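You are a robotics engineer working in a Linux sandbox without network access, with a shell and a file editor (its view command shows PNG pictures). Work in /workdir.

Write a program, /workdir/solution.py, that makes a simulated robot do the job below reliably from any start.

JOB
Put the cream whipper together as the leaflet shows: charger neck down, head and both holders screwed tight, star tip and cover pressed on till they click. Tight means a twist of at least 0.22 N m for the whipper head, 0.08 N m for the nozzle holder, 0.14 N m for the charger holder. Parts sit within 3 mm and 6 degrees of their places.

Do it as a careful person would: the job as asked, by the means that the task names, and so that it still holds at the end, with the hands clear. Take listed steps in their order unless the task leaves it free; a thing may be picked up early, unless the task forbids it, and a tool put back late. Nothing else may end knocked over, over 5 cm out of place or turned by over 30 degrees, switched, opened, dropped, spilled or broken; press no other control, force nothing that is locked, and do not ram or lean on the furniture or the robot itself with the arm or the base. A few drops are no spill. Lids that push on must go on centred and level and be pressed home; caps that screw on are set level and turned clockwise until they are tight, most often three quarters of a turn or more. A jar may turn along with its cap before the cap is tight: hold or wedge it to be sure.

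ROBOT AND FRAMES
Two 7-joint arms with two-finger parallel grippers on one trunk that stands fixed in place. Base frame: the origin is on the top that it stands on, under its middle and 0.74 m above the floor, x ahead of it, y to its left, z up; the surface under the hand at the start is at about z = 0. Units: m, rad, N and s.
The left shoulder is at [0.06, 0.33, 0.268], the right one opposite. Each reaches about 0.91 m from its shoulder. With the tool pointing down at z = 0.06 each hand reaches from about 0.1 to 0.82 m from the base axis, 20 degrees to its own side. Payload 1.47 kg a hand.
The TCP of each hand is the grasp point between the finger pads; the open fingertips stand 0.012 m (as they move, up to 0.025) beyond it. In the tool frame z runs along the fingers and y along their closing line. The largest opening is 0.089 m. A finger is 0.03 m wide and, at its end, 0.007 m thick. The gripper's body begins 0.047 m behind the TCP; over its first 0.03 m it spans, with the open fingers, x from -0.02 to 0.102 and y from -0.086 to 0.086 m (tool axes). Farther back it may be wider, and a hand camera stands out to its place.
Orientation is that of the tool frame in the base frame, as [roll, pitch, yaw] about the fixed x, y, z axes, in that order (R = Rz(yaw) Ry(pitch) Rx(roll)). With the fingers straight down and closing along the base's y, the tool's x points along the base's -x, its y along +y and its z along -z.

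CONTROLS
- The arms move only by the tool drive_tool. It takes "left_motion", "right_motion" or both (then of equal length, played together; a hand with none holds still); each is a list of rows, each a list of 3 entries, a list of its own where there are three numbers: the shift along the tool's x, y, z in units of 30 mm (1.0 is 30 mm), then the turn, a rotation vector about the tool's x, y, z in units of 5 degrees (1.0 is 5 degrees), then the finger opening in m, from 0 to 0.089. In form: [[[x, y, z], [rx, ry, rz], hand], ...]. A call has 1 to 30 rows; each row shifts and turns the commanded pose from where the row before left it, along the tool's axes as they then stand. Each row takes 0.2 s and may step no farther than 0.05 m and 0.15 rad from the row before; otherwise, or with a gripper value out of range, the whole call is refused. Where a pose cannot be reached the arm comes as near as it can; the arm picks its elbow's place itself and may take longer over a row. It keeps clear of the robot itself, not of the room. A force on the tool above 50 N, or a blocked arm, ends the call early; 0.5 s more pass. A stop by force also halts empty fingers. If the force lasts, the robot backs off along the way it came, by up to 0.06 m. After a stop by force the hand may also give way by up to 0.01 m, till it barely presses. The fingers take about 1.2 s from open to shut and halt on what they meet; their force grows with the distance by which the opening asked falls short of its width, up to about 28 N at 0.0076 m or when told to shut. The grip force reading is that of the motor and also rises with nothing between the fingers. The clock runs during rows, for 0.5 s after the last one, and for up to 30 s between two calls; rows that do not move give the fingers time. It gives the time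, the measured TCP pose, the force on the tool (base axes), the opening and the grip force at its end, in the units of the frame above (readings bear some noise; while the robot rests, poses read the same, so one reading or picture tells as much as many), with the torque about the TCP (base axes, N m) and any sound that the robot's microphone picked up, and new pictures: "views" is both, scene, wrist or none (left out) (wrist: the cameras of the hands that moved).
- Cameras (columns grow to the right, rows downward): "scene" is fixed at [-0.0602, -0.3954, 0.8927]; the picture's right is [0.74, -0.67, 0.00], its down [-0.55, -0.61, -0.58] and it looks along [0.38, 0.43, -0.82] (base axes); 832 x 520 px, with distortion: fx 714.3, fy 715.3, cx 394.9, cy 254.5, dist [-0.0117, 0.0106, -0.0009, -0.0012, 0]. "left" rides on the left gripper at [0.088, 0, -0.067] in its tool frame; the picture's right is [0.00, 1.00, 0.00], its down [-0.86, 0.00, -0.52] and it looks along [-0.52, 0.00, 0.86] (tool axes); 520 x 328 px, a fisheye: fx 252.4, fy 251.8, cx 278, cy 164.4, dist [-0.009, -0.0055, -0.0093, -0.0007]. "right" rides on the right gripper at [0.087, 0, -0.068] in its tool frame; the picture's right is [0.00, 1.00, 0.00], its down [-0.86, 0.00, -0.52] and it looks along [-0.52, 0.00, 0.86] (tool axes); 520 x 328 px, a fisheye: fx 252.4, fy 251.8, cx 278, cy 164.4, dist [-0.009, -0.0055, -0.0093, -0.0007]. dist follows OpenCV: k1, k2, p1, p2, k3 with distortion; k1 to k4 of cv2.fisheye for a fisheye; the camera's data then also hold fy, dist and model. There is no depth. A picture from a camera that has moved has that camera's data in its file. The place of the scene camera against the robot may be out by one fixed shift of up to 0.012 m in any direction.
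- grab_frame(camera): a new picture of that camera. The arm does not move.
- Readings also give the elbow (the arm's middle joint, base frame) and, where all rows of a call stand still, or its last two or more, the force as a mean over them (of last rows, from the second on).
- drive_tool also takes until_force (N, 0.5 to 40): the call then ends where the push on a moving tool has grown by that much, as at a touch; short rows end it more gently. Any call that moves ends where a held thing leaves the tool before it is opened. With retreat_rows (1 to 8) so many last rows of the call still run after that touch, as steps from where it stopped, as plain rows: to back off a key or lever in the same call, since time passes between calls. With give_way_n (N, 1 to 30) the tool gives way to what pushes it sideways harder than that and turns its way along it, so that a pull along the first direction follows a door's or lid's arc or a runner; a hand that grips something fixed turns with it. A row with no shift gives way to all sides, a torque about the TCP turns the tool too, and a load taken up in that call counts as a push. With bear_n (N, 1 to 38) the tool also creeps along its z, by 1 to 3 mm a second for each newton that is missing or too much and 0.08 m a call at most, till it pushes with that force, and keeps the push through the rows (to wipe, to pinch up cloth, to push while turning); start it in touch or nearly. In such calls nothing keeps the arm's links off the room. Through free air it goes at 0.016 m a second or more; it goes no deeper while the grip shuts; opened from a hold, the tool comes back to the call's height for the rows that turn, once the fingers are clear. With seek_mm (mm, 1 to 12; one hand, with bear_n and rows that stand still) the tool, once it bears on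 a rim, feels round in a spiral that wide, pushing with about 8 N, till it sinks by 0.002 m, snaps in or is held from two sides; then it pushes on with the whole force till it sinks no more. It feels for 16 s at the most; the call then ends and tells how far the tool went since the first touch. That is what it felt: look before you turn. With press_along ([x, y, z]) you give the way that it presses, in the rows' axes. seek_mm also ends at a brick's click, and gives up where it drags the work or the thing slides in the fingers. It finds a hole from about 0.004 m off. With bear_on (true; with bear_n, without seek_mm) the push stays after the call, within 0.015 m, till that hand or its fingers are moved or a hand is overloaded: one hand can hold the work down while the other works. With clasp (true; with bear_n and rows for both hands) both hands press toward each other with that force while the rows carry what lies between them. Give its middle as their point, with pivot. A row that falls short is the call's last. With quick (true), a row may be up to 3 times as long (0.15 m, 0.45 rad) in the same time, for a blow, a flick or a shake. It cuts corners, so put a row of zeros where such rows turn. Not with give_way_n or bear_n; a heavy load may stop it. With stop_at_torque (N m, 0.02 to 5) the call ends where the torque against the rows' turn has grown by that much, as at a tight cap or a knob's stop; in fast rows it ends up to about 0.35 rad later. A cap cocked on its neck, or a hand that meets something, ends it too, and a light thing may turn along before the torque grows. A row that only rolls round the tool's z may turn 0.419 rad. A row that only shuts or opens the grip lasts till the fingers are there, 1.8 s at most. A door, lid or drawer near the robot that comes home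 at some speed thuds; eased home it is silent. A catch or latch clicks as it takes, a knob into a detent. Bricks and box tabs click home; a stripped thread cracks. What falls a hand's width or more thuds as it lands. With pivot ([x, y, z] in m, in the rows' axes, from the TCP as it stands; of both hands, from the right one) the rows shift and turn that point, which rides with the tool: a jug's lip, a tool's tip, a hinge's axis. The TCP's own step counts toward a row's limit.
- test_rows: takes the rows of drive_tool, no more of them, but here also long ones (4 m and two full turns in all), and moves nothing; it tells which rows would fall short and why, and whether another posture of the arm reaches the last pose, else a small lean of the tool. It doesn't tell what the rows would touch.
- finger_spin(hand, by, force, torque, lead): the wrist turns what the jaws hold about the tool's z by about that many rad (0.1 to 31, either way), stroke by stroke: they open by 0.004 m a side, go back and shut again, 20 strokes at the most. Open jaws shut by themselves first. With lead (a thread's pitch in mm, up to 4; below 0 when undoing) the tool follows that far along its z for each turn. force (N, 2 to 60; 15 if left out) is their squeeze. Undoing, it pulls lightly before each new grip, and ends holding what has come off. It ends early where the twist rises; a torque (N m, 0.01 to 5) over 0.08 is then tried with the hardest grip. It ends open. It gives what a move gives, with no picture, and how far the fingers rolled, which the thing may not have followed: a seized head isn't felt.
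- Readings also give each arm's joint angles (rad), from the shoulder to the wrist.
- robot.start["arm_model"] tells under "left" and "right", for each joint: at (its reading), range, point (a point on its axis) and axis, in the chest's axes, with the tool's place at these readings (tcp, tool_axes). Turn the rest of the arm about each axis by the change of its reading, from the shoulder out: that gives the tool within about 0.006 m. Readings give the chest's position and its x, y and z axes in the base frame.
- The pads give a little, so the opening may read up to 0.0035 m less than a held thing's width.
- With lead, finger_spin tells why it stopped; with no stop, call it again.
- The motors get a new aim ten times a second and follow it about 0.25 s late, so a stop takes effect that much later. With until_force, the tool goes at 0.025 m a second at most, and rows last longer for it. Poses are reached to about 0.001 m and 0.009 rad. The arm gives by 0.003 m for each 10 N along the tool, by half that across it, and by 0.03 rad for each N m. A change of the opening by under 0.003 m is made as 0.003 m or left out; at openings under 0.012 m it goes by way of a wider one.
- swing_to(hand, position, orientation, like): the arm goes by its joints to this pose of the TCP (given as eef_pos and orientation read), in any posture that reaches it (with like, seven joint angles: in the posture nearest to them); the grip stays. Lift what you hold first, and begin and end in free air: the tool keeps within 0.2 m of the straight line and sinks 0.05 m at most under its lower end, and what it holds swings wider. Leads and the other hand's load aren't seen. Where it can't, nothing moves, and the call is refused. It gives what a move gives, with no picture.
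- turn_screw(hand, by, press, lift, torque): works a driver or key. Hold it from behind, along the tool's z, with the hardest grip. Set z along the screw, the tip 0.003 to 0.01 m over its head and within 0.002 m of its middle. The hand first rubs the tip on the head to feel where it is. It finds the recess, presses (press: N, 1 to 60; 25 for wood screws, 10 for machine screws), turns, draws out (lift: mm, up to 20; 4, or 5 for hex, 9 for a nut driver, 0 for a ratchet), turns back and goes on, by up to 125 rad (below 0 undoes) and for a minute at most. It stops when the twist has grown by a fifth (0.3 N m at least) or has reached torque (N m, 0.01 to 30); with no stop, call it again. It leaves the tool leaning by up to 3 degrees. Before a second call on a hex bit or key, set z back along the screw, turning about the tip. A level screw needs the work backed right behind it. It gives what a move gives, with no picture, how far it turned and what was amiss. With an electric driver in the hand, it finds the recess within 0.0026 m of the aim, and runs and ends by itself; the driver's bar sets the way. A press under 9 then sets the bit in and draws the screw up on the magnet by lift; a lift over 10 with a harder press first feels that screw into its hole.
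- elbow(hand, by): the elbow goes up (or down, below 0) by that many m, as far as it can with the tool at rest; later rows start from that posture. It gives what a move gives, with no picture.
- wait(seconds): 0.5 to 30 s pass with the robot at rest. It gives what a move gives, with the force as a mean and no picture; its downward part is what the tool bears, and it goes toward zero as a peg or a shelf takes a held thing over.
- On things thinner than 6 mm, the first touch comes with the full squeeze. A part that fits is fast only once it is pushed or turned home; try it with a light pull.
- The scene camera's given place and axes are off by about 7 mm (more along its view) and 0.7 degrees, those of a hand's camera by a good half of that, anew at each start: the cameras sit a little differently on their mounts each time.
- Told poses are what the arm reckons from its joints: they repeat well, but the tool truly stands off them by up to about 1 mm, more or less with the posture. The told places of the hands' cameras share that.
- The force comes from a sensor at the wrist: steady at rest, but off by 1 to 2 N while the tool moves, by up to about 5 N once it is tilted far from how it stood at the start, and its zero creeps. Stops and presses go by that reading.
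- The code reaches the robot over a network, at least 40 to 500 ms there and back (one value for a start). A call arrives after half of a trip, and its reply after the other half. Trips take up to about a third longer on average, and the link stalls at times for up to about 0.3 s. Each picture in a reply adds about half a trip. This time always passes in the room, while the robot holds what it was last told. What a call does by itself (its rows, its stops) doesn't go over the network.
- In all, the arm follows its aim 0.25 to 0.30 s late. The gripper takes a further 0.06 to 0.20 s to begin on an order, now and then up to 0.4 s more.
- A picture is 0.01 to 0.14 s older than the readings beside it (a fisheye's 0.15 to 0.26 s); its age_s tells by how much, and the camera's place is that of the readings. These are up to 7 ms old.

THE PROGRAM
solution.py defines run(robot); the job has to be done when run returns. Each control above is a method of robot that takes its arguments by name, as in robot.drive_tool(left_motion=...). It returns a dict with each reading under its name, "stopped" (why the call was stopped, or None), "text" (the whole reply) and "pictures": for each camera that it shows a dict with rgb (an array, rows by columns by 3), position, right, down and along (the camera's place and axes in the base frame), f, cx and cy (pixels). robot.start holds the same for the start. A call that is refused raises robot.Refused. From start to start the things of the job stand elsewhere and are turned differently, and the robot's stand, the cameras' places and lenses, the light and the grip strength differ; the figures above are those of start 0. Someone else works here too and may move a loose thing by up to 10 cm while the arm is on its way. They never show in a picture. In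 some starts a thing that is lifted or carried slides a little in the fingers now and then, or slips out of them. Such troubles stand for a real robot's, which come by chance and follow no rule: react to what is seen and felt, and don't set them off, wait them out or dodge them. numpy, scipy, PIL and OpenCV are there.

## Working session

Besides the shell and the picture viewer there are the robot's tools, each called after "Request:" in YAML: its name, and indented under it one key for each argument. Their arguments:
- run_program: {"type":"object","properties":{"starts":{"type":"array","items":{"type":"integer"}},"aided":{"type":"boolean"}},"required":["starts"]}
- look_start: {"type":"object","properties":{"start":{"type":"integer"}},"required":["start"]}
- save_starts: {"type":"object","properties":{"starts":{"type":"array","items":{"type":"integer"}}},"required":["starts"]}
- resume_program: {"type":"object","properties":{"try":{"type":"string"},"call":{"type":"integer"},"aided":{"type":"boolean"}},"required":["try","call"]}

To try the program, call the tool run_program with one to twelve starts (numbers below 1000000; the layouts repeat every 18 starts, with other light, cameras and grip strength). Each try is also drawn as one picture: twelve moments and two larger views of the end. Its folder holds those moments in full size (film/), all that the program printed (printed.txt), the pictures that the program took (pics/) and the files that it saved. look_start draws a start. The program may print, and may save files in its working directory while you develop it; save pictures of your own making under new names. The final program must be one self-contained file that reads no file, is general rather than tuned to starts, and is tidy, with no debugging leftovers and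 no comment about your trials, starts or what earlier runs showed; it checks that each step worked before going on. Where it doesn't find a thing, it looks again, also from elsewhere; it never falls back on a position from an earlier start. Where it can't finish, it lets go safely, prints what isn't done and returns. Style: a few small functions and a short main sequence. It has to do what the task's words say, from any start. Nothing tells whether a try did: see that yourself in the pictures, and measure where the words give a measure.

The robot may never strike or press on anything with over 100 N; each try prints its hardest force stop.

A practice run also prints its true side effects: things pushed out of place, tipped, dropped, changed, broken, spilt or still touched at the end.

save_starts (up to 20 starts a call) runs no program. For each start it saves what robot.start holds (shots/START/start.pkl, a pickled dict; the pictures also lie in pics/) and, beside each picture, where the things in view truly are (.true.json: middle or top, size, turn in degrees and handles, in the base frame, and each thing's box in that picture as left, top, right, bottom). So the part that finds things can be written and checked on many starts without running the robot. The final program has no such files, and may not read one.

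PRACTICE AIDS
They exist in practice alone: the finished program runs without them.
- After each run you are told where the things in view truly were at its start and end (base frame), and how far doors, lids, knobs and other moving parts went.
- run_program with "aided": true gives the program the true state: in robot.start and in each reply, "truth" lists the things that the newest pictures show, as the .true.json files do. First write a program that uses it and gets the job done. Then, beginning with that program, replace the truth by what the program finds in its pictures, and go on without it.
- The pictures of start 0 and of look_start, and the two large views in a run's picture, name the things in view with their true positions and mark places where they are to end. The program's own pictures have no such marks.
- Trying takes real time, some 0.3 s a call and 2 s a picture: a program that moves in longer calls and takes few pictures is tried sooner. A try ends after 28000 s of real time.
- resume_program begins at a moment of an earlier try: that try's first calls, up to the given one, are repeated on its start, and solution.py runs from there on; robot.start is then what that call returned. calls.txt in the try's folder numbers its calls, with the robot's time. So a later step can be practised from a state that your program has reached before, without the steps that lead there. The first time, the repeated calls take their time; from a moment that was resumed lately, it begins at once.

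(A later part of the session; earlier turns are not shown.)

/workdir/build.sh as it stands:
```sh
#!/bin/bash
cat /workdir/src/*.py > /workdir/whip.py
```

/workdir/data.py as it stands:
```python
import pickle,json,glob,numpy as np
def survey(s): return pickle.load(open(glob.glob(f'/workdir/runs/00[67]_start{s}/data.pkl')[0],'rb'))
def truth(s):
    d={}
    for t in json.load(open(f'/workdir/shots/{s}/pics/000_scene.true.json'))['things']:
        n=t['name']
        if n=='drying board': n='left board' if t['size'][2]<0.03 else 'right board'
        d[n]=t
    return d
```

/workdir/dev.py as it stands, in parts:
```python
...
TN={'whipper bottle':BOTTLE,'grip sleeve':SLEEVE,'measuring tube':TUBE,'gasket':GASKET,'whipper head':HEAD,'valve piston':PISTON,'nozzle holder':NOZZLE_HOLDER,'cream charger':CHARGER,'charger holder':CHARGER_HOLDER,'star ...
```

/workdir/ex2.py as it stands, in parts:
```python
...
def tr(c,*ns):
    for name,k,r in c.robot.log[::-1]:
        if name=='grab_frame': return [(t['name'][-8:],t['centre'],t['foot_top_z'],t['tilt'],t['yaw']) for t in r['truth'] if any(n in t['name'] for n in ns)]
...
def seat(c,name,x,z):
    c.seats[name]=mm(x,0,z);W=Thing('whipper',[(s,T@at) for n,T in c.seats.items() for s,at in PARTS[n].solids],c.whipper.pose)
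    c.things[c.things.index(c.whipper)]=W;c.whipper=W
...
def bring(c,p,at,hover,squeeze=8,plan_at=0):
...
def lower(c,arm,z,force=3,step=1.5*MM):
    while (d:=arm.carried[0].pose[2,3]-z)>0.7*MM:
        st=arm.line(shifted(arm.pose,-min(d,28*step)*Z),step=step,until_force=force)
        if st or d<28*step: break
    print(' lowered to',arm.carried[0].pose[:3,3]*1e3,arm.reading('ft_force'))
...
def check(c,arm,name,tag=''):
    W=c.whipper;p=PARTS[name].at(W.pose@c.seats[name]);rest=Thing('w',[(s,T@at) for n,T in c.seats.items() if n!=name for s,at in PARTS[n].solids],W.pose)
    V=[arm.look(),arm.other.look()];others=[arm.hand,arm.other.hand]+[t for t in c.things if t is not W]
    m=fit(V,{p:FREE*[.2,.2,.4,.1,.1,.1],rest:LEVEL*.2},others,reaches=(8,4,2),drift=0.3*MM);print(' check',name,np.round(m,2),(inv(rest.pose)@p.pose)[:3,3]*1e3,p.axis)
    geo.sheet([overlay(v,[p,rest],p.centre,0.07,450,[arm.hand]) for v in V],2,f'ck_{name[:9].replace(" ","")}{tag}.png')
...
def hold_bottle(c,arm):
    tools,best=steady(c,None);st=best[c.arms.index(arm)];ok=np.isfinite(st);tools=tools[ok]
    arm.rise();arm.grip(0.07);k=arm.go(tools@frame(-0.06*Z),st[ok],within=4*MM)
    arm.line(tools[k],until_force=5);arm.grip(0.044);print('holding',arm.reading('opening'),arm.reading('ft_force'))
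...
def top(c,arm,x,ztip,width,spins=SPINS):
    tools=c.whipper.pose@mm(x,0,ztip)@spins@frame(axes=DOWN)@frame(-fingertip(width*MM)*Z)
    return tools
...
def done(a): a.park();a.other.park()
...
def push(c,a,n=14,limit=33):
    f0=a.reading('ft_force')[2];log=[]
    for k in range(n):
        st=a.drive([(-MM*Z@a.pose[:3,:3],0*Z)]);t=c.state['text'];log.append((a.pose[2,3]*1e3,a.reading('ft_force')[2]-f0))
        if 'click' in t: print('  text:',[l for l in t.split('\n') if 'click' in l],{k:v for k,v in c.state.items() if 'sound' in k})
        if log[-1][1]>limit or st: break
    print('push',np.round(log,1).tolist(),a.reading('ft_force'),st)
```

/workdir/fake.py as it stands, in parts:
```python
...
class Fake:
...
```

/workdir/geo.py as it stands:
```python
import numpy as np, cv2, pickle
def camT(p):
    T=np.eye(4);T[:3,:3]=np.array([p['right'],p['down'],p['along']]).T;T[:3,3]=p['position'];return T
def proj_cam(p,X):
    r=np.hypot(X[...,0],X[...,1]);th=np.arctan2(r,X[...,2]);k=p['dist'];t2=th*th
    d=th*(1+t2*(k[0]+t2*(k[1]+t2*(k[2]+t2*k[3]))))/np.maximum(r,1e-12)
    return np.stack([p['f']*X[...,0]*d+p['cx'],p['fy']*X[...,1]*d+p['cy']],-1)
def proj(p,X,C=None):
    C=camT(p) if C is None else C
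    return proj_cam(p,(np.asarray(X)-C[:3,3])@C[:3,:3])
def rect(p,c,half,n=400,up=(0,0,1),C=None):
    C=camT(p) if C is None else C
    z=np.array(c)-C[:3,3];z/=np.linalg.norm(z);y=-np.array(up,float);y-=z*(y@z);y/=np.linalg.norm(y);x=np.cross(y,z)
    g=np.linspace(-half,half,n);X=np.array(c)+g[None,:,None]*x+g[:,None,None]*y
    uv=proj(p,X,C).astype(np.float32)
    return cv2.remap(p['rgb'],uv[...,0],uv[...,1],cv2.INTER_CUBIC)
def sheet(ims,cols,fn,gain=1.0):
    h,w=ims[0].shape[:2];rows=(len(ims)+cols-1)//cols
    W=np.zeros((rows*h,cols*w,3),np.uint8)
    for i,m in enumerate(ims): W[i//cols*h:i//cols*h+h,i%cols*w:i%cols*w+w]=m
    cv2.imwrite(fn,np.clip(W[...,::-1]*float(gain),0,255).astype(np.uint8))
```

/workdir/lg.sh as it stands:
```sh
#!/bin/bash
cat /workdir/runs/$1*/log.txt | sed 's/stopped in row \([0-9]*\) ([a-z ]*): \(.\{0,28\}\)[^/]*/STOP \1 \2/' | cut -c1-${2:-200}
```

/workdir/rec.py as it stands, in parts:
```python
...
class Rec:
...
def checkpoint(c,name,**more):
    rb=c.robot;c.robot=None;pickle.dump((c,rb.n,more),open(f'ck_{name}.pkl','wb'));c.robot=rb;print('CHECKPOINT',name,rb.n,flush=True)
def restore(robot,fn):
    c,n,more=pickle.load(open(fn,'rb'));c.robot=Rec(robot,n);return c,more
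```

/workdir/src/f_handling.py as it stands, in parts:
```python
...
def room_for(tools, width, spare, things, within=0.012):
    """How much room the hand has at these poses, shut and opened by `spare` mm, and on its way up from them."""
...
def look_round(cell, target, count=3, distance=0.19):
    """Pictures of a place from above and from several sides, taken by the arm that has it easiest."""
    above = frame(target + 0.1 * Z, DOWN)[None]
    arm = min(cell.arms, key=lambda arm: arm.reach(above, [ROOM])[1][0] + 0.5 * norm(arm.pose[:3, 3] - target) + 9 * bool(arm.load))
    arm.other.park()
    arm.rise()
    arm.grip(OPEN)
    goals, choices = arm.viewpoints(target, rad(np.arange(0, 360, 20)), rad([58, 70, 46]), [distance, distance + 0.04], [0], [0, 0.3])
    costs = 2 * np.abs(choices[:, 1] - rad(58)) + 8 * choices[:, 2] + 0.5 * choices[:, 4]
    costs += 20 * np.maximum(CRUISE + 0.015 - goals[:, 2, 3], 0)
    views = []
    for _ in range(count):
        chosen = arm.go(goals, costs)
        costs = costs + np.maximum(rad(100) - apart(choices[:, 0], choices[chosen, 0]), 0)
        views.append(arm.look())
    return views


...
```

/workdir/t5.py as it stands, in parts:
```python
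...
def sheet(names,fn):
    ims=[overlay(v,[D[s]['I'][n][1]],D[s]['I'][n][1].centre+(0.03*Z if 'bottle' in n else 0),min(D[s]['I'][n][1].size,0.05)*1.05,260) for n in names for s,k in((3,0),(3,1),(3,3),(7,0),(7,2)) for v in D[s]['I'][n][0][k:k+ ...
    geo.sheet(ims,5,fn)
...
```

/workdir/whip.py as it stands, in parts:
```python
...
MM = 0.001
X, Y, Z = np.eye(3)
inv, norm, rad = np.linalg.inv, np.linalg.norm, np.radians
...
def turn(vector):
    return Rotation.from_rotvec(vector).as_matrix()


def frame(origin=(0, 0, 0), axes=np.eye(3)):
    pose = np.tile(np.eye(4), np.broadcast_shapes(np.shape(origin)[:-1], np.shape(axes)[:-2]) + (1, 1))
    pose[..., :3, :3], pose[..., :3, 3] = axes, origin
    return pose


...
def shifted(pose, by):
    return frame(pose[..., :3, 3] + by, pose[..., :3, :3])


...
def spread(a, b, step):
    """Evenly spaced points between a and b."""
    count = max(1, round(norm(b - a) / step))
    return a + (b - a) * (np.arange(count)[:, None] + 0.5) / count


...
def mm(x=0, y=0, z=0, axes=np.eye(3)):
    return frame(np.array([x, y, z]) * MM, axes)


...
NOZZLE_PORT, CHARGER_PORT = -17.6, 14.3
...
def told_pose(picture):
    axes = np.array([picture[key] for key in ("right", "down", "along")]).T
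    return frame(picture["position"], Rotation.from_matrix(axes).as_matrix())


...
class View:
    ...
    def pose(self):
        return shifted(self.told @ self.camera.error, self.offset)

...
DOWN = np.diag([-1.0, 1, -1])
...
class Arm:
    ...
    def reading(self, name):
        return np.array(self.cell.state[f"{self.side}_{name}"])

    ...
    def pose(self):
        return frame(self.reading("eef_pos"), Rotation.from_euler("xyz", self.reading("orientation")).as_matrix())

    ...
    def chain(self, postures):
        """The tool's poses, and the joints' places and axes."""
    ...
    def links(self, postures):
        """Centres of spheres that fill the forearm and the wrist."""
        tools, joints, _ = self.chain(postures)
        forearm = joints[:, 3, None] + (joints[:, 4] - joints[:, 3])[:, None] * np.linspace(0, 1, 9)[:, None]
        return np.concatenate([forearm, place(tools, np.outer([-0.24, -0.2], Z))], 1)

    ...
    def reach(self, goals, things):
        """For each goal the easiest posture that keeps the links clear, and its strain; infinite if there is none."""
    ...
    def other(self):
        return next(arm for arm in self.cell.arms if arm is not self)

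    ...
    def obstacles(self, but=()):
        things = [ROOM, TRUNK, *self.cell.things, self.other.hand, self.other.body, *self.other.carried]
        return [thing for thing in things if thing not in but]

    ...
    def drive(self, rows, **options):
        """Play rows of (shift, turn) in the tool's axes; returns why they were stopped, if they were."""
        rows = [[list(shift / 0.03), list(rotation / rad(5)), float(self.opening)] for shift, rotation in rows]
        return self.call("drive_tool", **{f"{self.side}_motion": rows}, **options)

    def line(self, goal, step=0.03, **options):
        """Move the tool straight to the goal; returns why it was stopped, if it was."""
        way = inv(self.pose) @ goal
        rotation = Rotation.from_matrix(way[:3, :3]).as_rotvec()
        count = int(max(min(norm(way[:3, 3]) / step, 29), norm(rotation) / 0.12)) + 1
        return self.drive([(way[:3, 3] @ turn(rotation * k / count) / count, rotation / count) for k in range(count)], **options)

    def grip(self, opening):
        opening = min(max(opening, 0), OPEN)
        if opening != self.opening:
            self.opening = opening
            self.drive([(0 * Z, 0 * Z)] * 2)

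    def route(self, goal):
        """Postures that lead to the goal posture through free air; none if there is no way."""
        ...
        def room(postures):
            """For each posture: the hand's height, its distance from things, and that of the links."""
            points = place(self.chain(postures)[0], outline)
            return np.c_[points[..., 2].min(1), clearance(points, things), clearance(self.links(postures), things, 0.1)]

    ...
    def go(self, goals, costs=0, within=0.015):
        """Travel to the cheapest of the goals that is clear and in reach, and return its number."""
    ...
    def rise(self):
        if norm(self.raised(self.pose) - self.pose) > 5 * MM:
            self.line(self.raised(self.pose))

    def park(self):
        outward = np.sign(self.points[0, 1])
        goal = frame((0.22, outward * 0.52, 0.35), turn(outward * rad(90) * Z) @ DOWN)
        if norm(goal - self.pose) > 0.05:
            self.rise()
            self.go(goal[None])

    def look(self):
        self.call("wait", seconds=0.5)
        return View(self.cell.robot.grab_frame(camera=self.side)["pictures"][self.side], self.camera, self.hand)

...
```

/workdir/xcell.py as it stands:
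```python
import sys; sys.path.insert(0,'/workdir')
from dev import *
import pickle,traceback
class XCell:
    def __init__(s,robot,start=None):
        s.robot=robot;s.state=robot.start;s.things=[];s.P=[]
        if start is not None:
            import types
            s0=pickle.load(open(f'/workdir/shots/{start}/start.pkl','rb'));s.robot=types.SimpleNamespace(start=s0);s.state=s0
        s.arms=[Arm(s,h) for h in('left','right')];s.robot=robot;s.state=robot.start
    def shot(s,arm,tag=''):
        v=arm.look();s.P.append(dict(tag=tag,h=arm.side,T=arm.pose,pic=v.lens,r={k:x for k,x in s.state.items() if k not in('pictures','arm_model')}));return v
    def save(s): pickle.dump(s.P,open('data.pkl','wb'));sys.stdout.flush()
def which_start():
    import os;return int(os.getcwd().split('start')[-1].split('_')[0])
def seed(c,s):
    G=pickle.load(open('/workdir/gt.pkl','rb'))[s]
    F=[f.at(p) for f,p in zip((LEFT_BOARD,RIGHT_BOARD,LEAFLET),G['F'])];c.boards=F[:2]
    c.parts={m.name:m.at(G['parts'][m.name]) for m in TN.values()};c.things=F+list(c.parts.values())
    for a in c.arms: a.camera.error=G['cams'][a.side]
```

View /workdir/v/a.png

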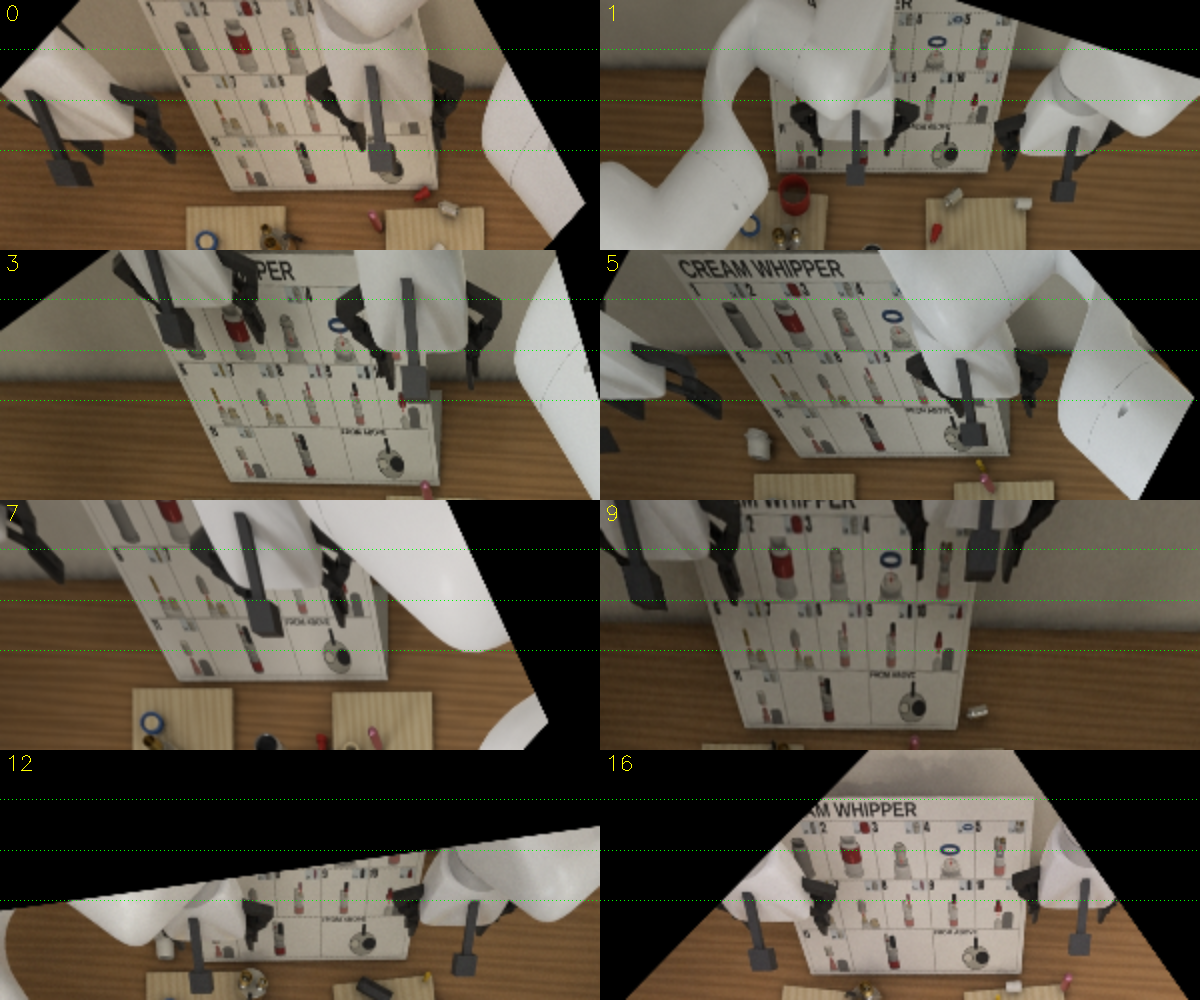

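```bash
cd /workdir; cat > t12.py <<'EOF'
from xcell import *;from fake import *
rb=Fake(1);c=XCell(rb);rb.cell=c;seed(c,1);L=c.arms[0]
c.arms[1].park();rb.put('left',[0.93,1.09,0.04,0.7,-0.03,1.35,1.31]);c.state=rb.state
goal = frame((0.22, 0.52, 0.35), turn(rad(90) * Z) @ DOWN);q,st=L.reach(goal[None],L.obstacles());way=L.route(q[0]);print(way)
for a,b in itertools.pairwise(way):
    Q=spread(a,b,0.25);T=L.chain(Q)[0];lk=L.links(Q)
    for t,l,qq in zip(T,lk,Q): print(t[:3,3],t[:3,2],l[8],l[9],qq[6].round(2))
print(L.limits)
EOF
OMP_NUM_THREADS=1 python t12.py
```

```text
[[ 0.93  1.09  0.04  0.7  -0.03  1.35  1.31]
 [ 0.93  0.85  0.03  0.72 -0.02  1.56  1.31]
 [-0.18 -0.88 -0.4   2.32 -0.3   1.66 -2.04]]
[ 0.47 -0.24  0.19] [ 0.   -0.01 -1.  ] [ 0.42 -0.17  0.43] [ 0.47 -0.23  0.43] 1.31
[ 0.48 -0.2   0.27] [ 0.02 -0.01 -1.  ] [ 0.42 -0.13  0.52] [ 0.47 -0.19  0.51] 1.21
[ 0.51 -0.14  0.3 ] [ 0.05  0.01 -1.  ] [ 0.44 -0.09  0.54] [ 0.5  -0.15  0.54] 1.01
[ 0.53 -0.09  0.32] [ 0.07  0.04 -1.  ] [ 0.46 -0.04  0.57] [ 0.52 -0.1   0.56] 0.82
[ 0.55 -0.03  0.35] [ 0.09  0.07 -0.99] [0.47 0.   0.59] [ 0.53 -0.04  0.59] 0.62
[0.56 0.04 0.37] [ 0.09  0.09 -0.99] [0.48 0.06 0.61] [0.54 0.02 0.61] 0.42
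[0.57 0.1  0.39] [ 0.09  0.11 -0.99] [0.47 0.11 0.63] [0.54 0.07 0.62] 0.23
[0.56 0.16 0.4 ] [ 0.09  0.13 -0.99] [0.47 0.16 0.64] [0.54 0.13 0.64] 0.03
[0.55 0.22 0.41] [ 0.08  0.14 -0.99] [0.45 0.21 0.66] [0.53 0.19 0.65] -0.17
[0.53 0.28 0.42] [ 0.06  0.15 -0.99] [0.44 0.26 0.66] [0.51 0.24 0.66] -0.36
[0.5  0.33 0.43] [ 0.05  0.15 -0.99] [0.41 0.3  0.67] [0.49 0.3  0.66] -0.56
[0.47 0.38 0.43] [ 0.03  0.14 -0.99] [0.38 0.34 0.67] [0.46 0.34 0.67] -0.76
[0.43 0.42 0.43] [ 0.02  0.13 -0.99] [0.35 0.38 0.67] [0.43 0.39 0.66] -0.95
[0.39 0.45 0.42] [ 0.01  0.11 -0.99] [0.32 0.41 0.66] [0.39 0.43 0.66] -1.15
[0.35 0.48 0.41] [-0.    0.09 -1.  ] [0.28 0.44 0.65] [0.35 0.46 0.65] -1.35
[0.31 0.5  0.4 ] [-0.01  0.07 -1.  ] [0.24 0.46 0.64] [0.31 0.48 0.63] -1.54
[0.27 0.51 0.38] [-0.01  0.04 -1.  ] [0.2  0.47 0.63] [0.28 0.5  0.62] -1.74
[0.24 0.52 0.36] [-0.    0.01 -1.  ] [0.17 0.48 0.61] [0.24 0.52 0.6 ] -1.94
[[-3.05 -2.02 -3.05 -0.05 -3.05 -1.66 -3.05]
 [ 3.05  2.06  3.05  3.16  3.05  3.11  3.05]]
```

```bash
cd /workdir; cat > t12.py <<'EOF'
from dev import *
import glob
C=[]
for f in glob.glob('runs/0[23]*_start1/pics/*t.json'):
    j=json.load(open(f))
    if 'along' not in j: continue
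    T=told_pose(j);l=(np.array([0.6,0.08,0.68])-T[:3,3])@T[:3,:3];C.append((np.degrees(np.arccos(l[2]/norm(l))),f,T[:3,3],l/norm(l)))
C.sort(key=lambda c:c[0])
for c in C[:6]: print(c)
print(len(C))
for s in range(18):
    p=pickle.load(open(f'shots/{s}/start.pkl','rb'));q=p['pictures']['scene'];print(s,np.round(q['position'],2),np.round(q['along'],2),np.round(p['left_eef_pos'],2),np.round(p['right_eef_pos'],2),[t['name'] for t in json.load(open(f'shots/{s}/pics/000_scene.true.json'))['things'] if t['name'] not in list(TN)+['drying board','leaflet']])
EOF
OMP_NUM_THREADS=1 python t12.py
```

```text
(np.float64(67.36482227210792), 'runs/033_start1/pics/1090_left.json', array([0.16, 0.02, 0.26]), array([0.  , 0.92, 0.38]))
(np.float64(67.36586029007252), 'runs/033_start1/pics/1104_left.json', array([0.16, 0.02, 0.26]), array([0.  , 0.92, 0.38]))
(np.float64(67.3661591528335), 'runs/033_start1/pics/1100_left.json', array([0.16, 0.02, 0.26]), array([0.  , 0.92, 0.38]))
(np.float64(67.3661591528335), 'runs/033_start1/pics/1095_left.json', array([0.16, 0.02, 0.26]), array([0.  , 0.92, 0.38]))
(np.float64(67.59161537075985), 'runs/034_start1/pics/1113_left.json', array([0.16, 0.02, 0.26]), array([0.01, 0.92, 0.38]))
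(np.float64(67.6008803638176), 'runs/034_start1/pics/1092_left.json', array([0.16, 0.02, 0.26]), array([0.01, 0.92, 0.38]))
253
0 [-0.06 -0.4   0.89] [ 0.38  0.43 -0.82] [0.38 0.09 0.32] [ 0.37 -0.28  0.35] []
1 [-0.17  0.12  1.3 ] [ 0.33 -0.11 -0.94] [0.38 0.1  0.37] [ 0.35 -0.17  0.38] []
2 [-0.12 -0.48  0.77] [ 0.45  0.54 -0.71] [0.38 0.1  0.33] [ 0.37 -0.28  0.38] []
3 [-0.16 -0.4   0.88] [ 0.48  0.36 -0.8 ] [ 0.46 -0.02  0.28] [ 0.33 -0.32  0.36] []
4 [-0.3   0.53  1.17] [ 0.42 -0.4  -0.82] [0.33 0.21 0.35] [ 0.36 -0.15  0.37] []
5 [ 0.02 -0.44  0.87] [ 0.26  0.48 -0.84] [0.38 0.1  0.34] [ 0.42 -0.28  0.28] []
6 [ 0.13 -0.62  0.61] [ 0.32  0.75 -0.58] [0.39 0.24 0.33] [ 0.37 -0.14  0.33] []
7 [-0.13 -0.37  0.83] [ 0.45  0.47 -0.76] [0.46 0.25 0.29] [ 0.36 -0.15  0.33] []
8 [ 0.03 -0.71  0.6 ] [ 0.39  0.72 -0.57] [0.46 0.26 0.28] [ 0.37 -0.13  0.31] []
9 [-0.09  0.    0.77] [ 0.43  0.02 -0.9 ] [0.39 0.24 0.31] [ 0.38 -0.07  0.35] []
10 [-0.   -0.11  1.04] [ 0.27  0.16 -0.95] [0.37 0.13 0.3 ] [ 0.38 -0.27  0.3 ] []
11 [ 0.03 -1.11  0.61] [ 0.34  0.85 -0.4 ] [0.39 0.06 0.28] [ 0.39 -0.25  0.29] []
12 [ 0.07 -0.03  1.  ] [ 0.19  0.03 -0.98] [0.38 0.1  0.32] [ 0.4  -0.22  0.3 ] []
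13 [-0.02 -0.22  0.99] [ 0.26  0.32 -0.91] [0.38 0.09 0.34] [ 0.34 -0.18  0.35] []
14 [ 0.14 -0.79  0.67] [ 0.31  0.74 -0.59] [0.45 0.1  0.28] [ 0.32 -0.22  0.38] []
15 [-0.   -0.05  1.  ] [ 0.22  0.05 -0.97] [0.36 0.15 0.33] [ 0.36 -0.15  0.36] []
16 [-0.01 -0.15  1.02] [ 0.22  0.22 -0.95] [0.37 0.12 0.32] [ 0.4  -0.28  0.29] []
17 [ 0.1  -0.25  0.98] [ 0.23  0.27 -0.94] [0.44 0.16 0.29] [ 0.4  -0.23  0.31] []
```

```bash
cd /workdir; sed -i 's/+ 0.5 \* norm(arm.pose\[:3, 3\] - target) + 9/+ 5 * norm(arm.points[0] - target) + 9/' src/f_handling.py; ./build.sh; sed -i "s/if 'click' in t: print.*/if 'heard' in t: print('  heard',k,[l for l in t.split('\\\\n') if 'heard' in l])/" ex2.py
cat >> ex2.py <<'EOF'
def yaws(c,a,tag): a.look();print(tag,[(t[0],t[2][0],t[4]) for t in tr(c,'r holder','e holder','star','cover','head','bottle')])
def press_top(c,a,x,ztop,force=36):
    a.rise();a.grip(0);T=top(c,a,x,ztop+4,0);room=room_for(T,0,0,[c.whipper],0.01);T=T[room>0.7*room.max()];print('room',room.max(),len(T))
    k=a.go(shifted(T,0.03*Z),within=0.004);a.line(T[k]);push(c,a,22,force);a.other.look();print(tr(c,'cover','star','bottle'));a.line(shifted(a.pose,0.04*Z))
EOF
cat > solution.py <<'EOF'
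import sys; sys.path.insert(0,'/workdir')
from ex2 import *
def run(robot):
    sys.stdout=open('log.txt','w',buffering=1);c,m=restore(robot,'/workdir/runs/033_start1/ck_tipon.pkl');c.robot.verbose=False;L,R=c.arms;P=c.parts
    try:
        a=R;yaws(c,L,'before');a.grip(0);push(c,a,11);yaws(c,L,'pushed')
        a.drive([(1.5*MM*Z@a.pose[:3,:3],0*Z)]*2);print(a.reading('ft_force'))
        a.grip(a.reading('opening')+7*MM);yaws(c,L,'opened');a.load=None;a.line(shifted(a.pose,0.06*Z));yaws(c,L,'lifted');seat(c,'star tip',NOZZLE_PORT,184);done(a);c.whipper.pose[2,3]=0
        a=bring(c,P['cover'],mm(NOZZLE_PORT,0,196),0.03);lower(c,a,0.185,step=MM);yaws(c,a.other,'cover set')
        a.grip(a.reading('opening')+6*MM);a.load=None;a.line(shifted(a.pose,0.06*Z));yaws(c,a.other,'lifted');z=tr(c,'cover')[0][2][0]*1e3;seat(c,'cover',NOZZLE_PORT,z)
        press_top(c,a,NOZZLE_PORT,z+29);seat(c,'cover',NOZZLE_PORT,tr(c,'cover')[0][2][0]*1e3);check(c,a,'cover');yaws(c,a.other,'end');done(a);c.whipper.pose[2,3]=0
        checkpoint(c,'cover')
        R.go(frame((0.3,-0.3,0.42),turn(rad(20)*Z)@turn(-rad(80)*Y)@turn(np.pi*Z)@DOWN)[None]);geo.sheet([R.look().lens['rgb']],1,'wall.png',1.3);R.park()
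        hold_bottle(c,L);T=top(c,R,CHARGER_PORT,199,29.8);ok=room_for(T,34,6,[c.whipper,L.hand],0.01)>1.5*MM;print('spins',ok.sum(),room_for(T,34,6,[c.whipper,L.hand],0.01).max())
        T=T[room_for(T,34,6,[c.whipper],0.01).argmax()][None];R.grip(0.04);R.go(shifted(T,0.05*Z));R.line(T[0],until_force=5);R.grip(0);log=[]
        for k in range(12):
            R.drive([(0*Z,rad(2.5)*Z)]*2);log.append(R.reading('ft_torque')[2])
        print(np.array(log));yaws(c,L,'over')
    except Exception: traceback.print_exc(file=sys.stdout)
    sys.stdout.flush()
EOF
```

```text
(no output)
```

Request:
resume_program:
  try: "033_start1"
  call: 1027
  aided: true

```text
start 1: the program ran to its end; ended at 1424 s after 44 calls; force stops 0; side effects: none; picture: runs/035_start1/film.png
truly, at the start (base frame, m): whipper bottle middle [0.321, 0.056, 0.059], turned -78.0 degrees; grip sleeve middle [0.474, 0.204, 0.032], turned -178.0 degrees; measuring tube middle [0.224, 0.198, 0.034], turned 117.0 degrees; gasket middle [0.42, 0.294, 0.022], turned 85.0 degrees; valve piston middle [0.235, -0.183, 0.028], turned -86.0 degrees; cream charger middle [0.234, -0.277, 0.033], turned 122.0 degrees; whipper head middle [0.376, 0.217, 0.038], turned 98.0 degrees; nozzle holder middle [0.474, -0.107, 0.021], turned 138.0 degrees; charger holder middle [0.301, -0.212, 0.024], turned -171.0 degrees; star tip middle [0.403, -0.074, 0.017], turned -108.0 degrees; tip cover middle [0.465, -0.249, 0.019], turned -97.0 degrees; drying board middle [0.347, -0.159, 0.019], turned -89.0 degrees; leaflet middle [0.63, 0.03, 0.133], turned -90.0 degrees; drying board middle [0.361, 0.248, 0.012], turned -95.0 degrees
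truly, at the end (base frame, m): whipper bottle middle [0.322, 0.054, 0.059], turned -75.0 degrees; grip sleeve middle [0.322, 0.054, 0.034], turned 154.0 degrees; whipper head middle [0.313, 0.058, 0.135], turned 72.0 degrees; nozzle holder middle [0.317, 0.038, 0.173], turned -57.0 degrees; charger holder middle [0.327, 0.068, 0.182], turned 52.0 degrees; star tip middle [0.317, 0.038, 0.202], turned -149.0 degrees; tip cover middle [0.462, -0.249, 0.019], turned 177.0 degrees; leaflet middle [0.63, 0.03, 0.133], turned -90.0 degrees; drying board middle [0.361, 0.248, 0.012], turned -95.0 degrees
```

```bash
cd /workdir; ./lg.sh 035 420
```

```text
before [('r bottle', 0.0, -75.0), ('per head', 0.107, 72.0), ('e holder', 0.154, -56.0), ('r holder', 0.147, 53.0), ('star tip', 0.19, -149.0), ('ip cover', 0.006, 177.0)]
  #1040 1383s drive_ r  p[331.4  15.4 203. ] F[-1.7 -2.9  9.5] Mz-0.300 o17.7 g28 j7 -2.64 heard: snap
  heard 9 ['heard: snap']
push [[208.5, 0.0], [208.5, 2.9], [208.1, 4.4], [207.6, 7.1], [206.5, 8.1], [206.3, 9.5], [206.0, 11.2], [205.7, 11.5], [203.9, 10.2], [203.0, 10.4], [202.0, 10.5]] [-1.7 -3.   9.6] None
pushed [('r bottle', 0.0, -75.0), ('per head', 0.107, 72.0), ('e holder', 0.154, -56.0), ('r holder', 0.147, 52.0), ('star tip', 0.184, -149.0), ('ip cover', 0.006, 177.0)]
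[-2.1 -1.1  2. ]
opened [('r bottle', 0.0, -75.0), ('per head', 0.107, 72.0), ('e holder', 0.154, -57.0), ('r holder', 0.147, 52.0), ('star tip', 0.184, -149.0), ('ip cover', 0.006, 177.0)]
lifted [('r bottle', 0.0, -75.0), ('per head', 0.107, 72.0), ('e holder', 0.154, -57.0), ('r holder', 0.147, 52.0), ('star tip', 0.184, -149.0), ('ip cover', 0.006, 177.0)]
cover refit [0.61] [-1.05  1.59  0.04] [-0.06 -1.   -0.01]
grasp right (np.float64(20.4), np.float64(36.4)) [-0.06 -6.   17.  ] [-0.01 -0.97 -0.26]
  #1071 1424s swing_ l  p[559.  100.6 377.9] F[-1.4  0.1 -0.6] Mz-0.040 o88.9 g0 j7 0.21 the left wrist leant on something, up to 32 N / stops so far: 1 / stopped (left hand): the arm was blocked; the commanded pose is now the measured one
Traceback (most recent call last):
  File "solution.py", line 9, in run
    a=bring(c,P['cover'],mm(NOZZLE_PORT,0,196),0.03);lower(c,a,0.185,step=MM);yaws(c,a.other,'cover set')
  File "/workdir/ex2.py", line 40, in bring
    else: pick(c,p,*g,squeeze)
          ~~~~^^^^^^^^^^^^^^^^
  File "/workdir/whip.py", line 779, in pick
    arm.other.park()
    ~~~~~~~~~~~~~~^^
  File "/workdir/whip.py", line 638, in park
    self.go(goal[None])
    ~~~~~~~^^^^^^^^^^^^
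  File "/workdir/whip.py", line 621, in go
    self.swing(way)
    ~~~~~~~~~~^^^^^
  File "/workdir/whip.py", line 609, in swing
    raise Trouble(self.cell.state["stopped"])
whip.Trouble: stopped (left hand): the arm was blocked; the commanded pose is now the measured one
```

```bash
cd /workdir; sed -i 's/key=lambda arm: arm.reach(above, \[ROOM\])\[1\]\[0\] + 5 \* norm/key=lambda arm: norm/' src/f_handling.py; grep -n "min(cell.arms" src/f_handling.py; ./build.sh
```

```text
101:    arm = min(cell.arms, key=lambda arm: norm(arm.points[0] - target) + 9 * bool(arm.load))
```

Request:
resume_program:
  try: "033_start1"
  call: 1027
  aided: true

```text
start 1: the program ran to its end; ended at 1467 s after 78 calls; force stops 0; side effects: none; picture: runs/036_start1/film.png
truly, at the start (base frame, m): whipper bottle middle [0.321, 0.056, 0.059], turned -78.0 degrees; grip sleeve middle [0.474, 0.204, 0.032], turned -178.0 degrees; measuring tube middle [0.224, 0.198, 0.034], turned 117.0 degrees; gasket middle [0.42, 0.294, 0.022], turned 85.0 degrees; valve piston middle [0.235, -0.183, 0.028], turned -86.0 degrees; cream charger middle [0.234, -0.277, 0.033], turned 122.0 degrees; whipper head middle [0.376, 0.217, 0.038], turned 98.0 degrees; nozzle holder middle [0.474, -0.107, 0.021], turned 138.0 degrees; charger holder middle [0.301, -0.212, 0.024], turned -171.0 degrees; star tip middle [0.403, -0.074, 0.017], turned -108.0 degrees; tip cover middle [0.465, -0.249, 0.019], turned -97.0 degrees; drying board middle [0.347, -0.159, 0.019], turned -89.0 degrees; leaflet middle [0.63, 0.03, 0.133], turned -90.0 degrees; drying board middle [0.361, 0.248, 0.012], turned -95.0 degrees
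truly, at the end (base frame, m): whipper bottle middle [0.322, 0.054, 0.059], turned -75.0 degrees; grip sleeve middle [0.322, 0.054, 0.034], turned 154.0 degrees; whipper head middle [0.313, 0.058, 0.135], turned 72.0 degrees; nozzle holder middle [0.317, 0.038, 0.173], turned -57.0 degrees; charger holder middle [0.327, 0.068, 0.182], turned 52.0 degrees; star tip middle [0.317, 0.038, 0.202], turned -149.0 degrees; tip cover middle [0.317, 0.038, 0.212], turned -57.0 degrees; drying board middle [0.347, -0.159, 0.019], turned -89.0 degrees; drying board middle [0.361, 0.248, 0.012], turned -95.0 degrees; leaflet middle [0.63, 0.03, 0.133], turned -90.0 degrees
```

```bash
cd /workdir; ./lg.sh 036 420 | tail -n +9
```

```text
cover refit [0.6] [-2.91  0.2   0.46] [-0.07 -1.   -0.01]
grasp right (np.float64(20.4), np.float64(36.4)) [-0.06 -6.   17.  ] [-0.01 -0.97 -0.26]
 align cover [0.57 0.5 ] held moved [-1.28  1.94  0.47] W [-0.65  0.64  0.33] err [ 0.49 -2.01 -0.03] rot [-1.25 -0.32  0.  ]
 align cover [0.61 0.5 ] held moved [ 0.06 -0.25  0.03] W [-0.08  0.04  0.07] err [-0.5   0.93  0.79] rot [ 0.55  1.18 -0.  ]
 align cover [0.6  0.52] held moved [-0.2   0.22  0.01] W [-0.02 -0.1  -0.17] err [ 0.74 -0.56 -0.43] rot [-0.3  -0.84  0.  ]
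  #1098 1461s drive_ r {'until_force': 3} p[323.   18.7 221.5] F[-2.8 -0.4  0.8] Mz-0.350 o20.3 g22 j7 0.71 STOP 3 the force on the tool change
 lowered to [317.15  37.96 198.24] [-2.8 -0.4  0.8]
cover set [('r bottle', 0.0, -75.0), ('per head', 0.107, 72.0), ('e holder', 0.154, -57.0), ('r holder', 0.147, 52.0), ('star tip', 0.184, -149.0), ('ip cover', 0.197, -57.0)]
lifted [('r bottle', 0.0, -75.0), ('per head', 0.107, 72.0), ('e holder', 0.154, -57.0), ('r holder', 0.147, 52.0), ('star tip', 0.184, -149.0), ('ip cover', 0.197, -57.0)]
room 0.004000000000000043 24
Traceback (most recent call last):
  File "solution.py", line 11, in run
    press_top(c,a,NOZZLE_PORT,z+29);seat(c,'cover',NOZZLE_PORT,tr(c,'cover')[0][2][0]*1e3);check(c,a,'cover');yaws(c,a.other,'end');done(a);c.whipper.pose[2,3]=0
    ~~~~~~~~~^^^^^^^^^^^^^^^^^^^^^^
  File "/workdir/ex2.py", line 113, in press_top
    k=a.go(shifted(T,0.03*Z),within=0.004);a.line(T[k]);push(c,a,22,force);a.other.look();print(tr(c,'cover','star','bottle'));a.line(shifted(a.pose,0.04*Z))
  File "/workdir/whip.py", line 623, in go
    raise Trouble(f"the {self.side} arm finds no free way")
whip.Trouble: the right arm finds no free way
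```

```bash
cd /workdir; sed -i 's/    a.rise();a.grip(0);T=top/    done(a);a.grip(0);T=top/; s/a.line(T\[k\]);push(c,a,22,force)/a.line(T[k]);watch(a,(c.whipper.pose@mm(x,0,ztop-15))[:3,3]);push(c,a,22,force)/' ex2.py
```

```text
(no output)
```

Request:
resume_program:
  try: "033_start1"
  call: 1027
  aided: true

```text
start 1: the program ran to its end; ended at 1540 s after 125 calls; force stops 0; side effects: none; picture: runs/037_start1/film.png
truly, at the start (base frame, m): whipper bottle middle [0.321, 0.056, 0.059], turned -78.0 degrees; grip sleeve middle [0.474, 0.204, 0.032], turned -178.0 degrees; measuring tube middle [0.224, 0.198, 0.034], turned 117.0 degrees; gasket middle [0.42, 0.294, 0.022], turned 85.0 degrees; valve piston middle [0.235, -0.183, 0.028], turned -86.0 degrees; cream charger middle [0.234, -0.277, 0.033], turned 122.0 degrees; whipper head middle [0.376, 0.217, 0.038], turned 98.0 degrees; nozzle holder middle [0.474, -0.107, 0.021], turned 138.0 degrees; charger holder middle [0.301, -0.212, 0.024], turned -171.0 degrees; star tip middle [0.403, -0.074, 0.017], turned -108.0 degrees; tip cover middle [0.465, -0.249, 0.019], turned -97.0 degrees; drying board middle [0.347, -0.159, 0.019], turned -89.0 degrees; leaflet middle [0.63, 0.03, 0.133], turned -90.0 degrees; drying board middle [0.361, 0.248, 0.012], turned -95.0 degrees
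truly, at the end (base frame, m): whipper bottle middle [0.322, 0.055, 0.059], turned -76.0 degrees; grip sleeve middle [0.322, 0.054, 0.034], turned 154.0 degrees; whipper head middle [0.313, 0.058, 0.135], turned 72.0 degrees; nozzle holder middle [0.317, 0.038, 0.173], turned -57.0 degrees; charger holder middle [0.327, 0.069, 0.182], turned 52.0 degrees; star tip middle [0.317, 0.038, 0.202], turned -149.0 degrees; tip cover middle [0.317, 0.038, 0.211], turned -38.0 degrees
```

```bash
cd /workdir; ./lg.sh 037 420 | tail -n +15
```

```text
 lowered to [316.6   38.16 198.62] [-1.4 -0.5  0.3]
cover set [('r bottle', 0.0, -76.0), ('per head', 0.107, 72.0), ('e holder', 0.154, -57.0), ('r holder', 0.147, 52.0), ('star tip', 0.184, -149.0), ('ip cover', 0.198, -41.0)]
lifted [('r bottle', 0.0, -76.0), ('per head', 0.107, 72.0), ('e holder', 0.154, -57.0), ('r holder', 0.147, 52.0), ('star tip', 0.184, -149.0), ('ip cover', 0.197, -38.0)]
room 0.00400000000000002 24
  #1136 1525s drive_ r  p[319.2  37.9 248.4] F[-2.7 -4.8 22.3] Mz0.030 o0.0 g22 j7 -2.16 heard: snap
  heard 19 ['heard: snap']
push [[253.6, 0.3], [252.8, 0.5], [252.8, 0.2], [251.5, 0.4], [250.4, 0.4], [250.0, 2.1], [249.9, 4.0], [249.7, 5.9], [249.7, 7.0], [249.7, 7.1], [249.6, 8.4], [249.5, 10.2], [249.5, 11.8], [249.4, 13.5], [249.4, 14.7], [249.2, 16.6], [249.1, 17.8], [248.8, 19.1], [248.7, 21.4], [248.4, 22.2], [248.5, 22.9], [248.4, 24.5]] [-3.7 -5.  24.6] None
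[('r bottle', [0.323, 0.055, 0.059], [0.0, 0.118], 0, -76.0), ('star tip', [0.318, 0.04, 0.202], [0.184, 0.221], 1, -149.0), ('ip cover', [0.318, 0.04, 0.211], [0.196, 0.226], 2, -38.0)]
 check cover [0.64 0.51] [-17.35  -0.06 196.52] [-0.03  0.01  1.  ]
end [('r bottle', 0.0, -76.0), ('per head', 0.107, 72.0), ('e holder', 0.154, -57.0), ('r holder', 0.147, 52.0), ('star tip', 0.184, -149.0), ('ip cover', 0.196, -38.0)]
CHECKPOINT cover 1152
Traceback (most recent call last):
  File "solution.py", line 13, in run
    R.go(frame((0.3,-0.3,0.42),turn(rad(20)*Z)@turn(-rad(80)*Y)@turn(np.pi*Z)@DOWN)[None]);geo.sheet([R.look().lens['rgb']],1,'wall.png',1.3);R.park()
    ~~~~^^^^^^^^^^^^^^^^^^^^^^^^^^^^^^^^^^^^^^^^^^^^^^^^^^^^^^^^^^^^^^^^^^^^^^^^^^^^^^^^^^
  File "/workdir/whip.py", line 623, in go
    raise Trouble(f"the {self.side} arm finds no free way")
whip.Trouble: the right arm finds no free way
```

```bash
cd /workdir; cat > solution.py <<'EOF'
import sys; sys.path.insert(0,'/workdir')
from ex2 import *
def run(robot):
    sys.stdout=open('log.txt','w',buffering=1);c=XCell(Rec(robot));c.robot.verbose=False;seed(c,which_start());L,R=c.arms
    try:
        L.park();R.park()
        for a,sg in((R,-1),(L,1)):
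            G=np.array([frame((x,sg*y,z),turn(-sg*rad(az)*Z)@turn(-rad(t)*Y)@DOWN) for t in (80,70,60) for x in(0.42,0.36) for y in(0.2,0.1) for z in(0.33,0.38) for az in(20,35)])
            k=a.go(G,np.arange(len(G))*0.02);c.shot(a);print(k,a.pose[:3,3],a.pose[:3,2]);a.park()
        c.save();geo.sheet([p['pic']['rgb'] for p in c.P],2,'wall.png',1.4)
    except Exception: traceback.print_exc(file=sys.stdout)
EOF
```

```text
(no output)
```

Request:
run_program:
  starts: [1,3,9,12]
  aided: true

```text
start 1: the program ran to its end; ended at 32 s after 20 calls; force stops 0; side effects: none; picture: runs/038_start1/film.png
truly, at the start (base frame, m): whipper bottle middle [0.321, 0.056, 0.059], turned -78.0 degrees; grip sleeve middle [0.474, 0.204, 0.032], turned -178.0 degrees; measuring tube middle [0.224, 0.198, 0.034], turned 117.0 degrees; gasket middle [0.42, 0.294, 0.022], turned 85.0 degrees; valve piston middle [0.235, -0.183, 0.028], turned -86.0 degrees; cream charger middle [0.234, -0.277, 0.033], turned 122.0 degrees; whipper head middle [0.376, 0.217, 0.038], turned 98.0 degrees; nozzle holder middle [0.474, -0.107, 0.021], turned 138.0 degrees; charger holder middle [0.301, -0.212, 0.024], turned -171.0 degrees; star tip middle [0.403, -0.074, 0.017], turned -108.0 degrees; tip cover middle [0.465, -0.249, 0.019], turned -97.0 degrees; drying board middle [0.347, -0.159, 0.019], turned -89.0 degrees; leaflet middle [0.63, 0.03, 0.133], turned -90.0 degrees; drying board middle [0.361, 0.248, 0.012], turned -95.0 degrees
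truly, at the end (base frame, m): whipper bottle middle [0.321, 0.056, 0.059], turned -78.0 degrees; grip sleeve middle [0.474, 0.204, 0.032], turned -178.0 degrees; measuring tube middle [0.224, 0.198, 0.034], turned 117.0 degrees; gasket middle [0.42, 0.294, 0.022], turned 85.0 degrees; valve piston middle [0.235, -0.183, 0.028], turned -86.0 degrees; cream charger middle [0.234, -0.277, 0.033], turned 122.0 degrees; whipper head middle [0.376, 0.217, 0.038], turned 98.0 degrees; nozzle holder middle [0.474, -0.107, 0.021], turned 138.0 degrees; charger holder middle [0.301, -0.212, 0.024], turned -171.0 degrees; star tip middle [0.403, -0.074, 0.017], turned -108.0 degrees; tip cover middle [0.465, -0.249, 0.019], turned -97.0 degrees

start 3: the program ran to its end; ended at 31 s after 20 calls; force stops 0; side effects: none; picture: runs/038_start3/film.png
truly, at the start (base frame, m): whipper bottle middle [0.225, -0.106, 0.059], turned -76.0 degrees; grip sleeve middle [0.163, 0.103, 0.032], turned -2.0 degrees; measuring tube middle [0.237, 0.288, 0.019], turned -9.0 degrees; gasket middle [0.32, 0.18, 0.022], turned 90.0 degrees; valve piston middle [0.232, -0.356, 0.028], turned -177.0 degrees; cream charger middle [0.388, -0.264, 0.042], turned 178.0 degrees; whipper head middle [0.292, 0.023, 0.037], turned 8.0 degrees; nozzle holder middle [0.363, -0.359, 0.021], turned 122.0 degrees; charger holder middle [0.311, -0.316, 0.024], turned -122.0 degrees; star tip middle [0.258, -0.281, 0.017], turned 51.0 degrees; tip cover middle [0.361, -0.181, 0.019], turned 124.0 degrees; leaflet middle [0.529, -0.073, 0.133], turned -91.0 degrees; drying board middle [0.27, -0.27, 0.019], turned -92.0 degrees; drying board middle [0.265, 0.13, 0.012], turned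 -90.0 degrees
truly, at the end (base frame, m): whipper bottle middle [0.225, -0.106, 0.059], turned -76.0 degrees; grip sleeve middle [0.163, 0.103, 0.032], turned -2.0 degrees; measuring tube middle [0.237, 0.288, 0.019], turned -9.0 degrees; gasket middle [0.32, 0.18, 0.022], turned 90.0 degrees; valve piston middle [0.232, -0.356, 0.028], turned -177.0 degrees; cream charger middle [0.388, -0.264, 0.042], turned 178.0 degrees; whipper head middle [0.292, 0.023, 0.037], turned 8.0 degrees; nozzle holder middle [0.363, -0.359, 0.021], turned 122.0 degrees; charger holder middle [0.311, -0.316, 0.024], turned -122.0 degrees; star tip middle [0.258, -0.281, 0.017], turned 51.0 degrees; tip cover middle [0.361, -0.181, 0.019], turned 124.0 degrees; drying board middle [0.27, -0.27, 0.019], turned -92.0 degrees

start 9: the program ran to its end; ended at 29 s after 20 calls; force stops 0; side effects: none; picture: runs/038_start9/film.png
truly, at the start (base frame, m): whipper bottle middle [0.21, 0.058, 0.059], turned -86.0 degrees; grip sleeve middle [0.115, 0.195, 0.028], turned -114.0 degrees; measuring tube middle [0.281, 0.435, 0.019], turned -1.0 degrees; gasket middle [0.32, 0.33, 0.022], turned 90.0 degrees; valve piston middle [0.207, -0.226, 0.028], turned 20.0 degrees; cream charger middle [0.372, -0.038, 0.042], turned 76.0 degrees; whipper head middle [0.359, 0.221, 0.038], turned -70.0 degrees; nozzle holder middle [0.464, -0.162, 0.011], turned -165.0 degrees; charger holder middle [0.155, -0.124, 0.024], turned -154.0 degrees; star tip middle [0.203, -0.109, 0.017], turned -18.0 degrees; tip cover middle [0.128, -0.187, 0.019], turned -32.0 degrees; leaflet middle [0.53, 0.086, 0.133], turned -90.0 degrees; drying board middle [0.265, 0.28,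 0.012], turned -90.0 degrees; drying board middle [0.258, -0.126, 0.019], turned -87.0 degrees
truly, at the end (base frame, m): whipper bottle middle [0.21, 0.058, 0.059], turned -86.0 degrees; grip sleeve middle [0.115, 0.195, 0.028], turned -114.0 degrees; measuring tube middle [0.281, 0.435, 0.019], turned -1.0 degrees; gasket middle [0.32, 0.33, 0.022], turned 90.0 degrees; valve piston middle [0.207, -0.226, 0.028], turned 20.0 degrees; cream charger middle [0.372, -0.038, 0.042], turned 76.0 degrees; whipper head middle [0.359, 0.221, 0.038], turned -70.0 degrees; nozzle holder middle [0.464, -0.162, 0.011], turned -165.0 degrees; charger holder middle [0.155, -0.124, 0.024], turned -154.0 degrees; star tip middle [0.203, -0.109, 0.017], turned -18.0 degrees; tip cover middle [0.128, -0.187, 0.019], turned -32.0 degrees; drying board middle [0.265, 0.28, 0.012], turned -90.0 degrees

start 12: the program ran to its end; ended at 31 s after 20 calls; force stops 0; side effects: none; picture: runs/038_start12/film.png
truly, at the start (base frame, m): whipper bottle middle [0.271, -0.025, 0.059], turned -99.0 degrees; grip sleeve middle [0.295, 0.172, 0.032], turned -80.0 degrees; measuring tube middle [0.497, 0.256, 0.019], turned 90.0 degrees; gasket middle [0.368, 0.246, 0.022], turned 91.0 degrees; valve piston middle [0.428, -0.257, 0.028], turned 2.0 degrees; cream charger middle [0.181, -0.153, 0.042], turned 134.0 degrees; whipper head middle [0.404, 0.084, 0.035], turned 79.0 degrees; nozzle holder middle [0.174, -0.263, 0.021], turned 166.0 degrees; charger holder middle [0.404, -0.156, 0.024], turned 108.0 degrees; star tip middle [0.368, -0.291, 0.008], turned -86.0 degrees; tip cover middle [0.276, -0.318, 0.01], turned -107.0 degrees; leaflet middle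 [0.568, -0.011, 0.133], turned -89.0 degrees; drying board middle [0.298, -0.188, 0.019], turned -84.0 degrees; drying board middle [0.314, 0.195, 0.012], turned -89.0 degrees
truly, at the end (base frame, m): whipper bottle middle [0.271, -0.025, 0.059], turned -99.0 degrees; grip sleeve middle [0.295, 0.172, 0.032], turned -80.0 degrees; measuring tube middle [0.497, 0.256, 0.019], turned 90.0 degrees; gasket middle [0.368, 0.246, 0.022], turned 91.0 degrees; valve piston middle [0.428, -0.257, 0.028], turned 2.0 degrees; cream charger middle [0.181, -0.153, 0.042], turned 134.0 degrees; whipper head middle [0.404, 0.084, 0.035], turned 79.0 degrees; nozzle holder middle [0.174, -0.263, 0.021], turned 166.0 degrees; charger holder middle [0.404, -0.156, 0.024], turned 108.0 degrees; star tip middle [0.368, -0.291, 0.008], turned -86.0 degrees; tip cover middle [0.276, -0.318, 0.01], turned -107.0 degrees
```

```bash
cd /workdir; ./lg.sh 038 220; python -c "
import cv2,glob,numpy as np
f=sorted(glob.glob('runs/038*/wall.png'));print(f);cv2.imwrite('v/a.png',np.vstack([cv2.imread(x) for x in f]))"
```

```text
6 [ 0.42 -0.1   0.38] [ 0.93  0.34 -0.17]
6 [0.42 0.1  0.38] [ 0.92 -0.34 -0.17]
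6 [ 0.42 -0.1   0.38] [ 0.92  0.34 -0.17]
6 [0.42 0.1  0.38] [ 0.93 -0.33 -0.17]
6 [ 0.42 -0.1   0.38] [ 0.93  0.34 -0.17]
6 [0.42 0.1  0.38] [ 0.93 -0.33 -0.17]
6 [ 0.42 -0.1   0.38] [ 0.93  0.34 -0.17]
6 [0.42 0.1  0.38] [ 0.93 -0.34 -0.17]
['runs/038_start1/wall.png', 'runs/038_start12/wall.png', 'runs/038_start3/wall.png', 'runs/038_start9/wall.png']
```

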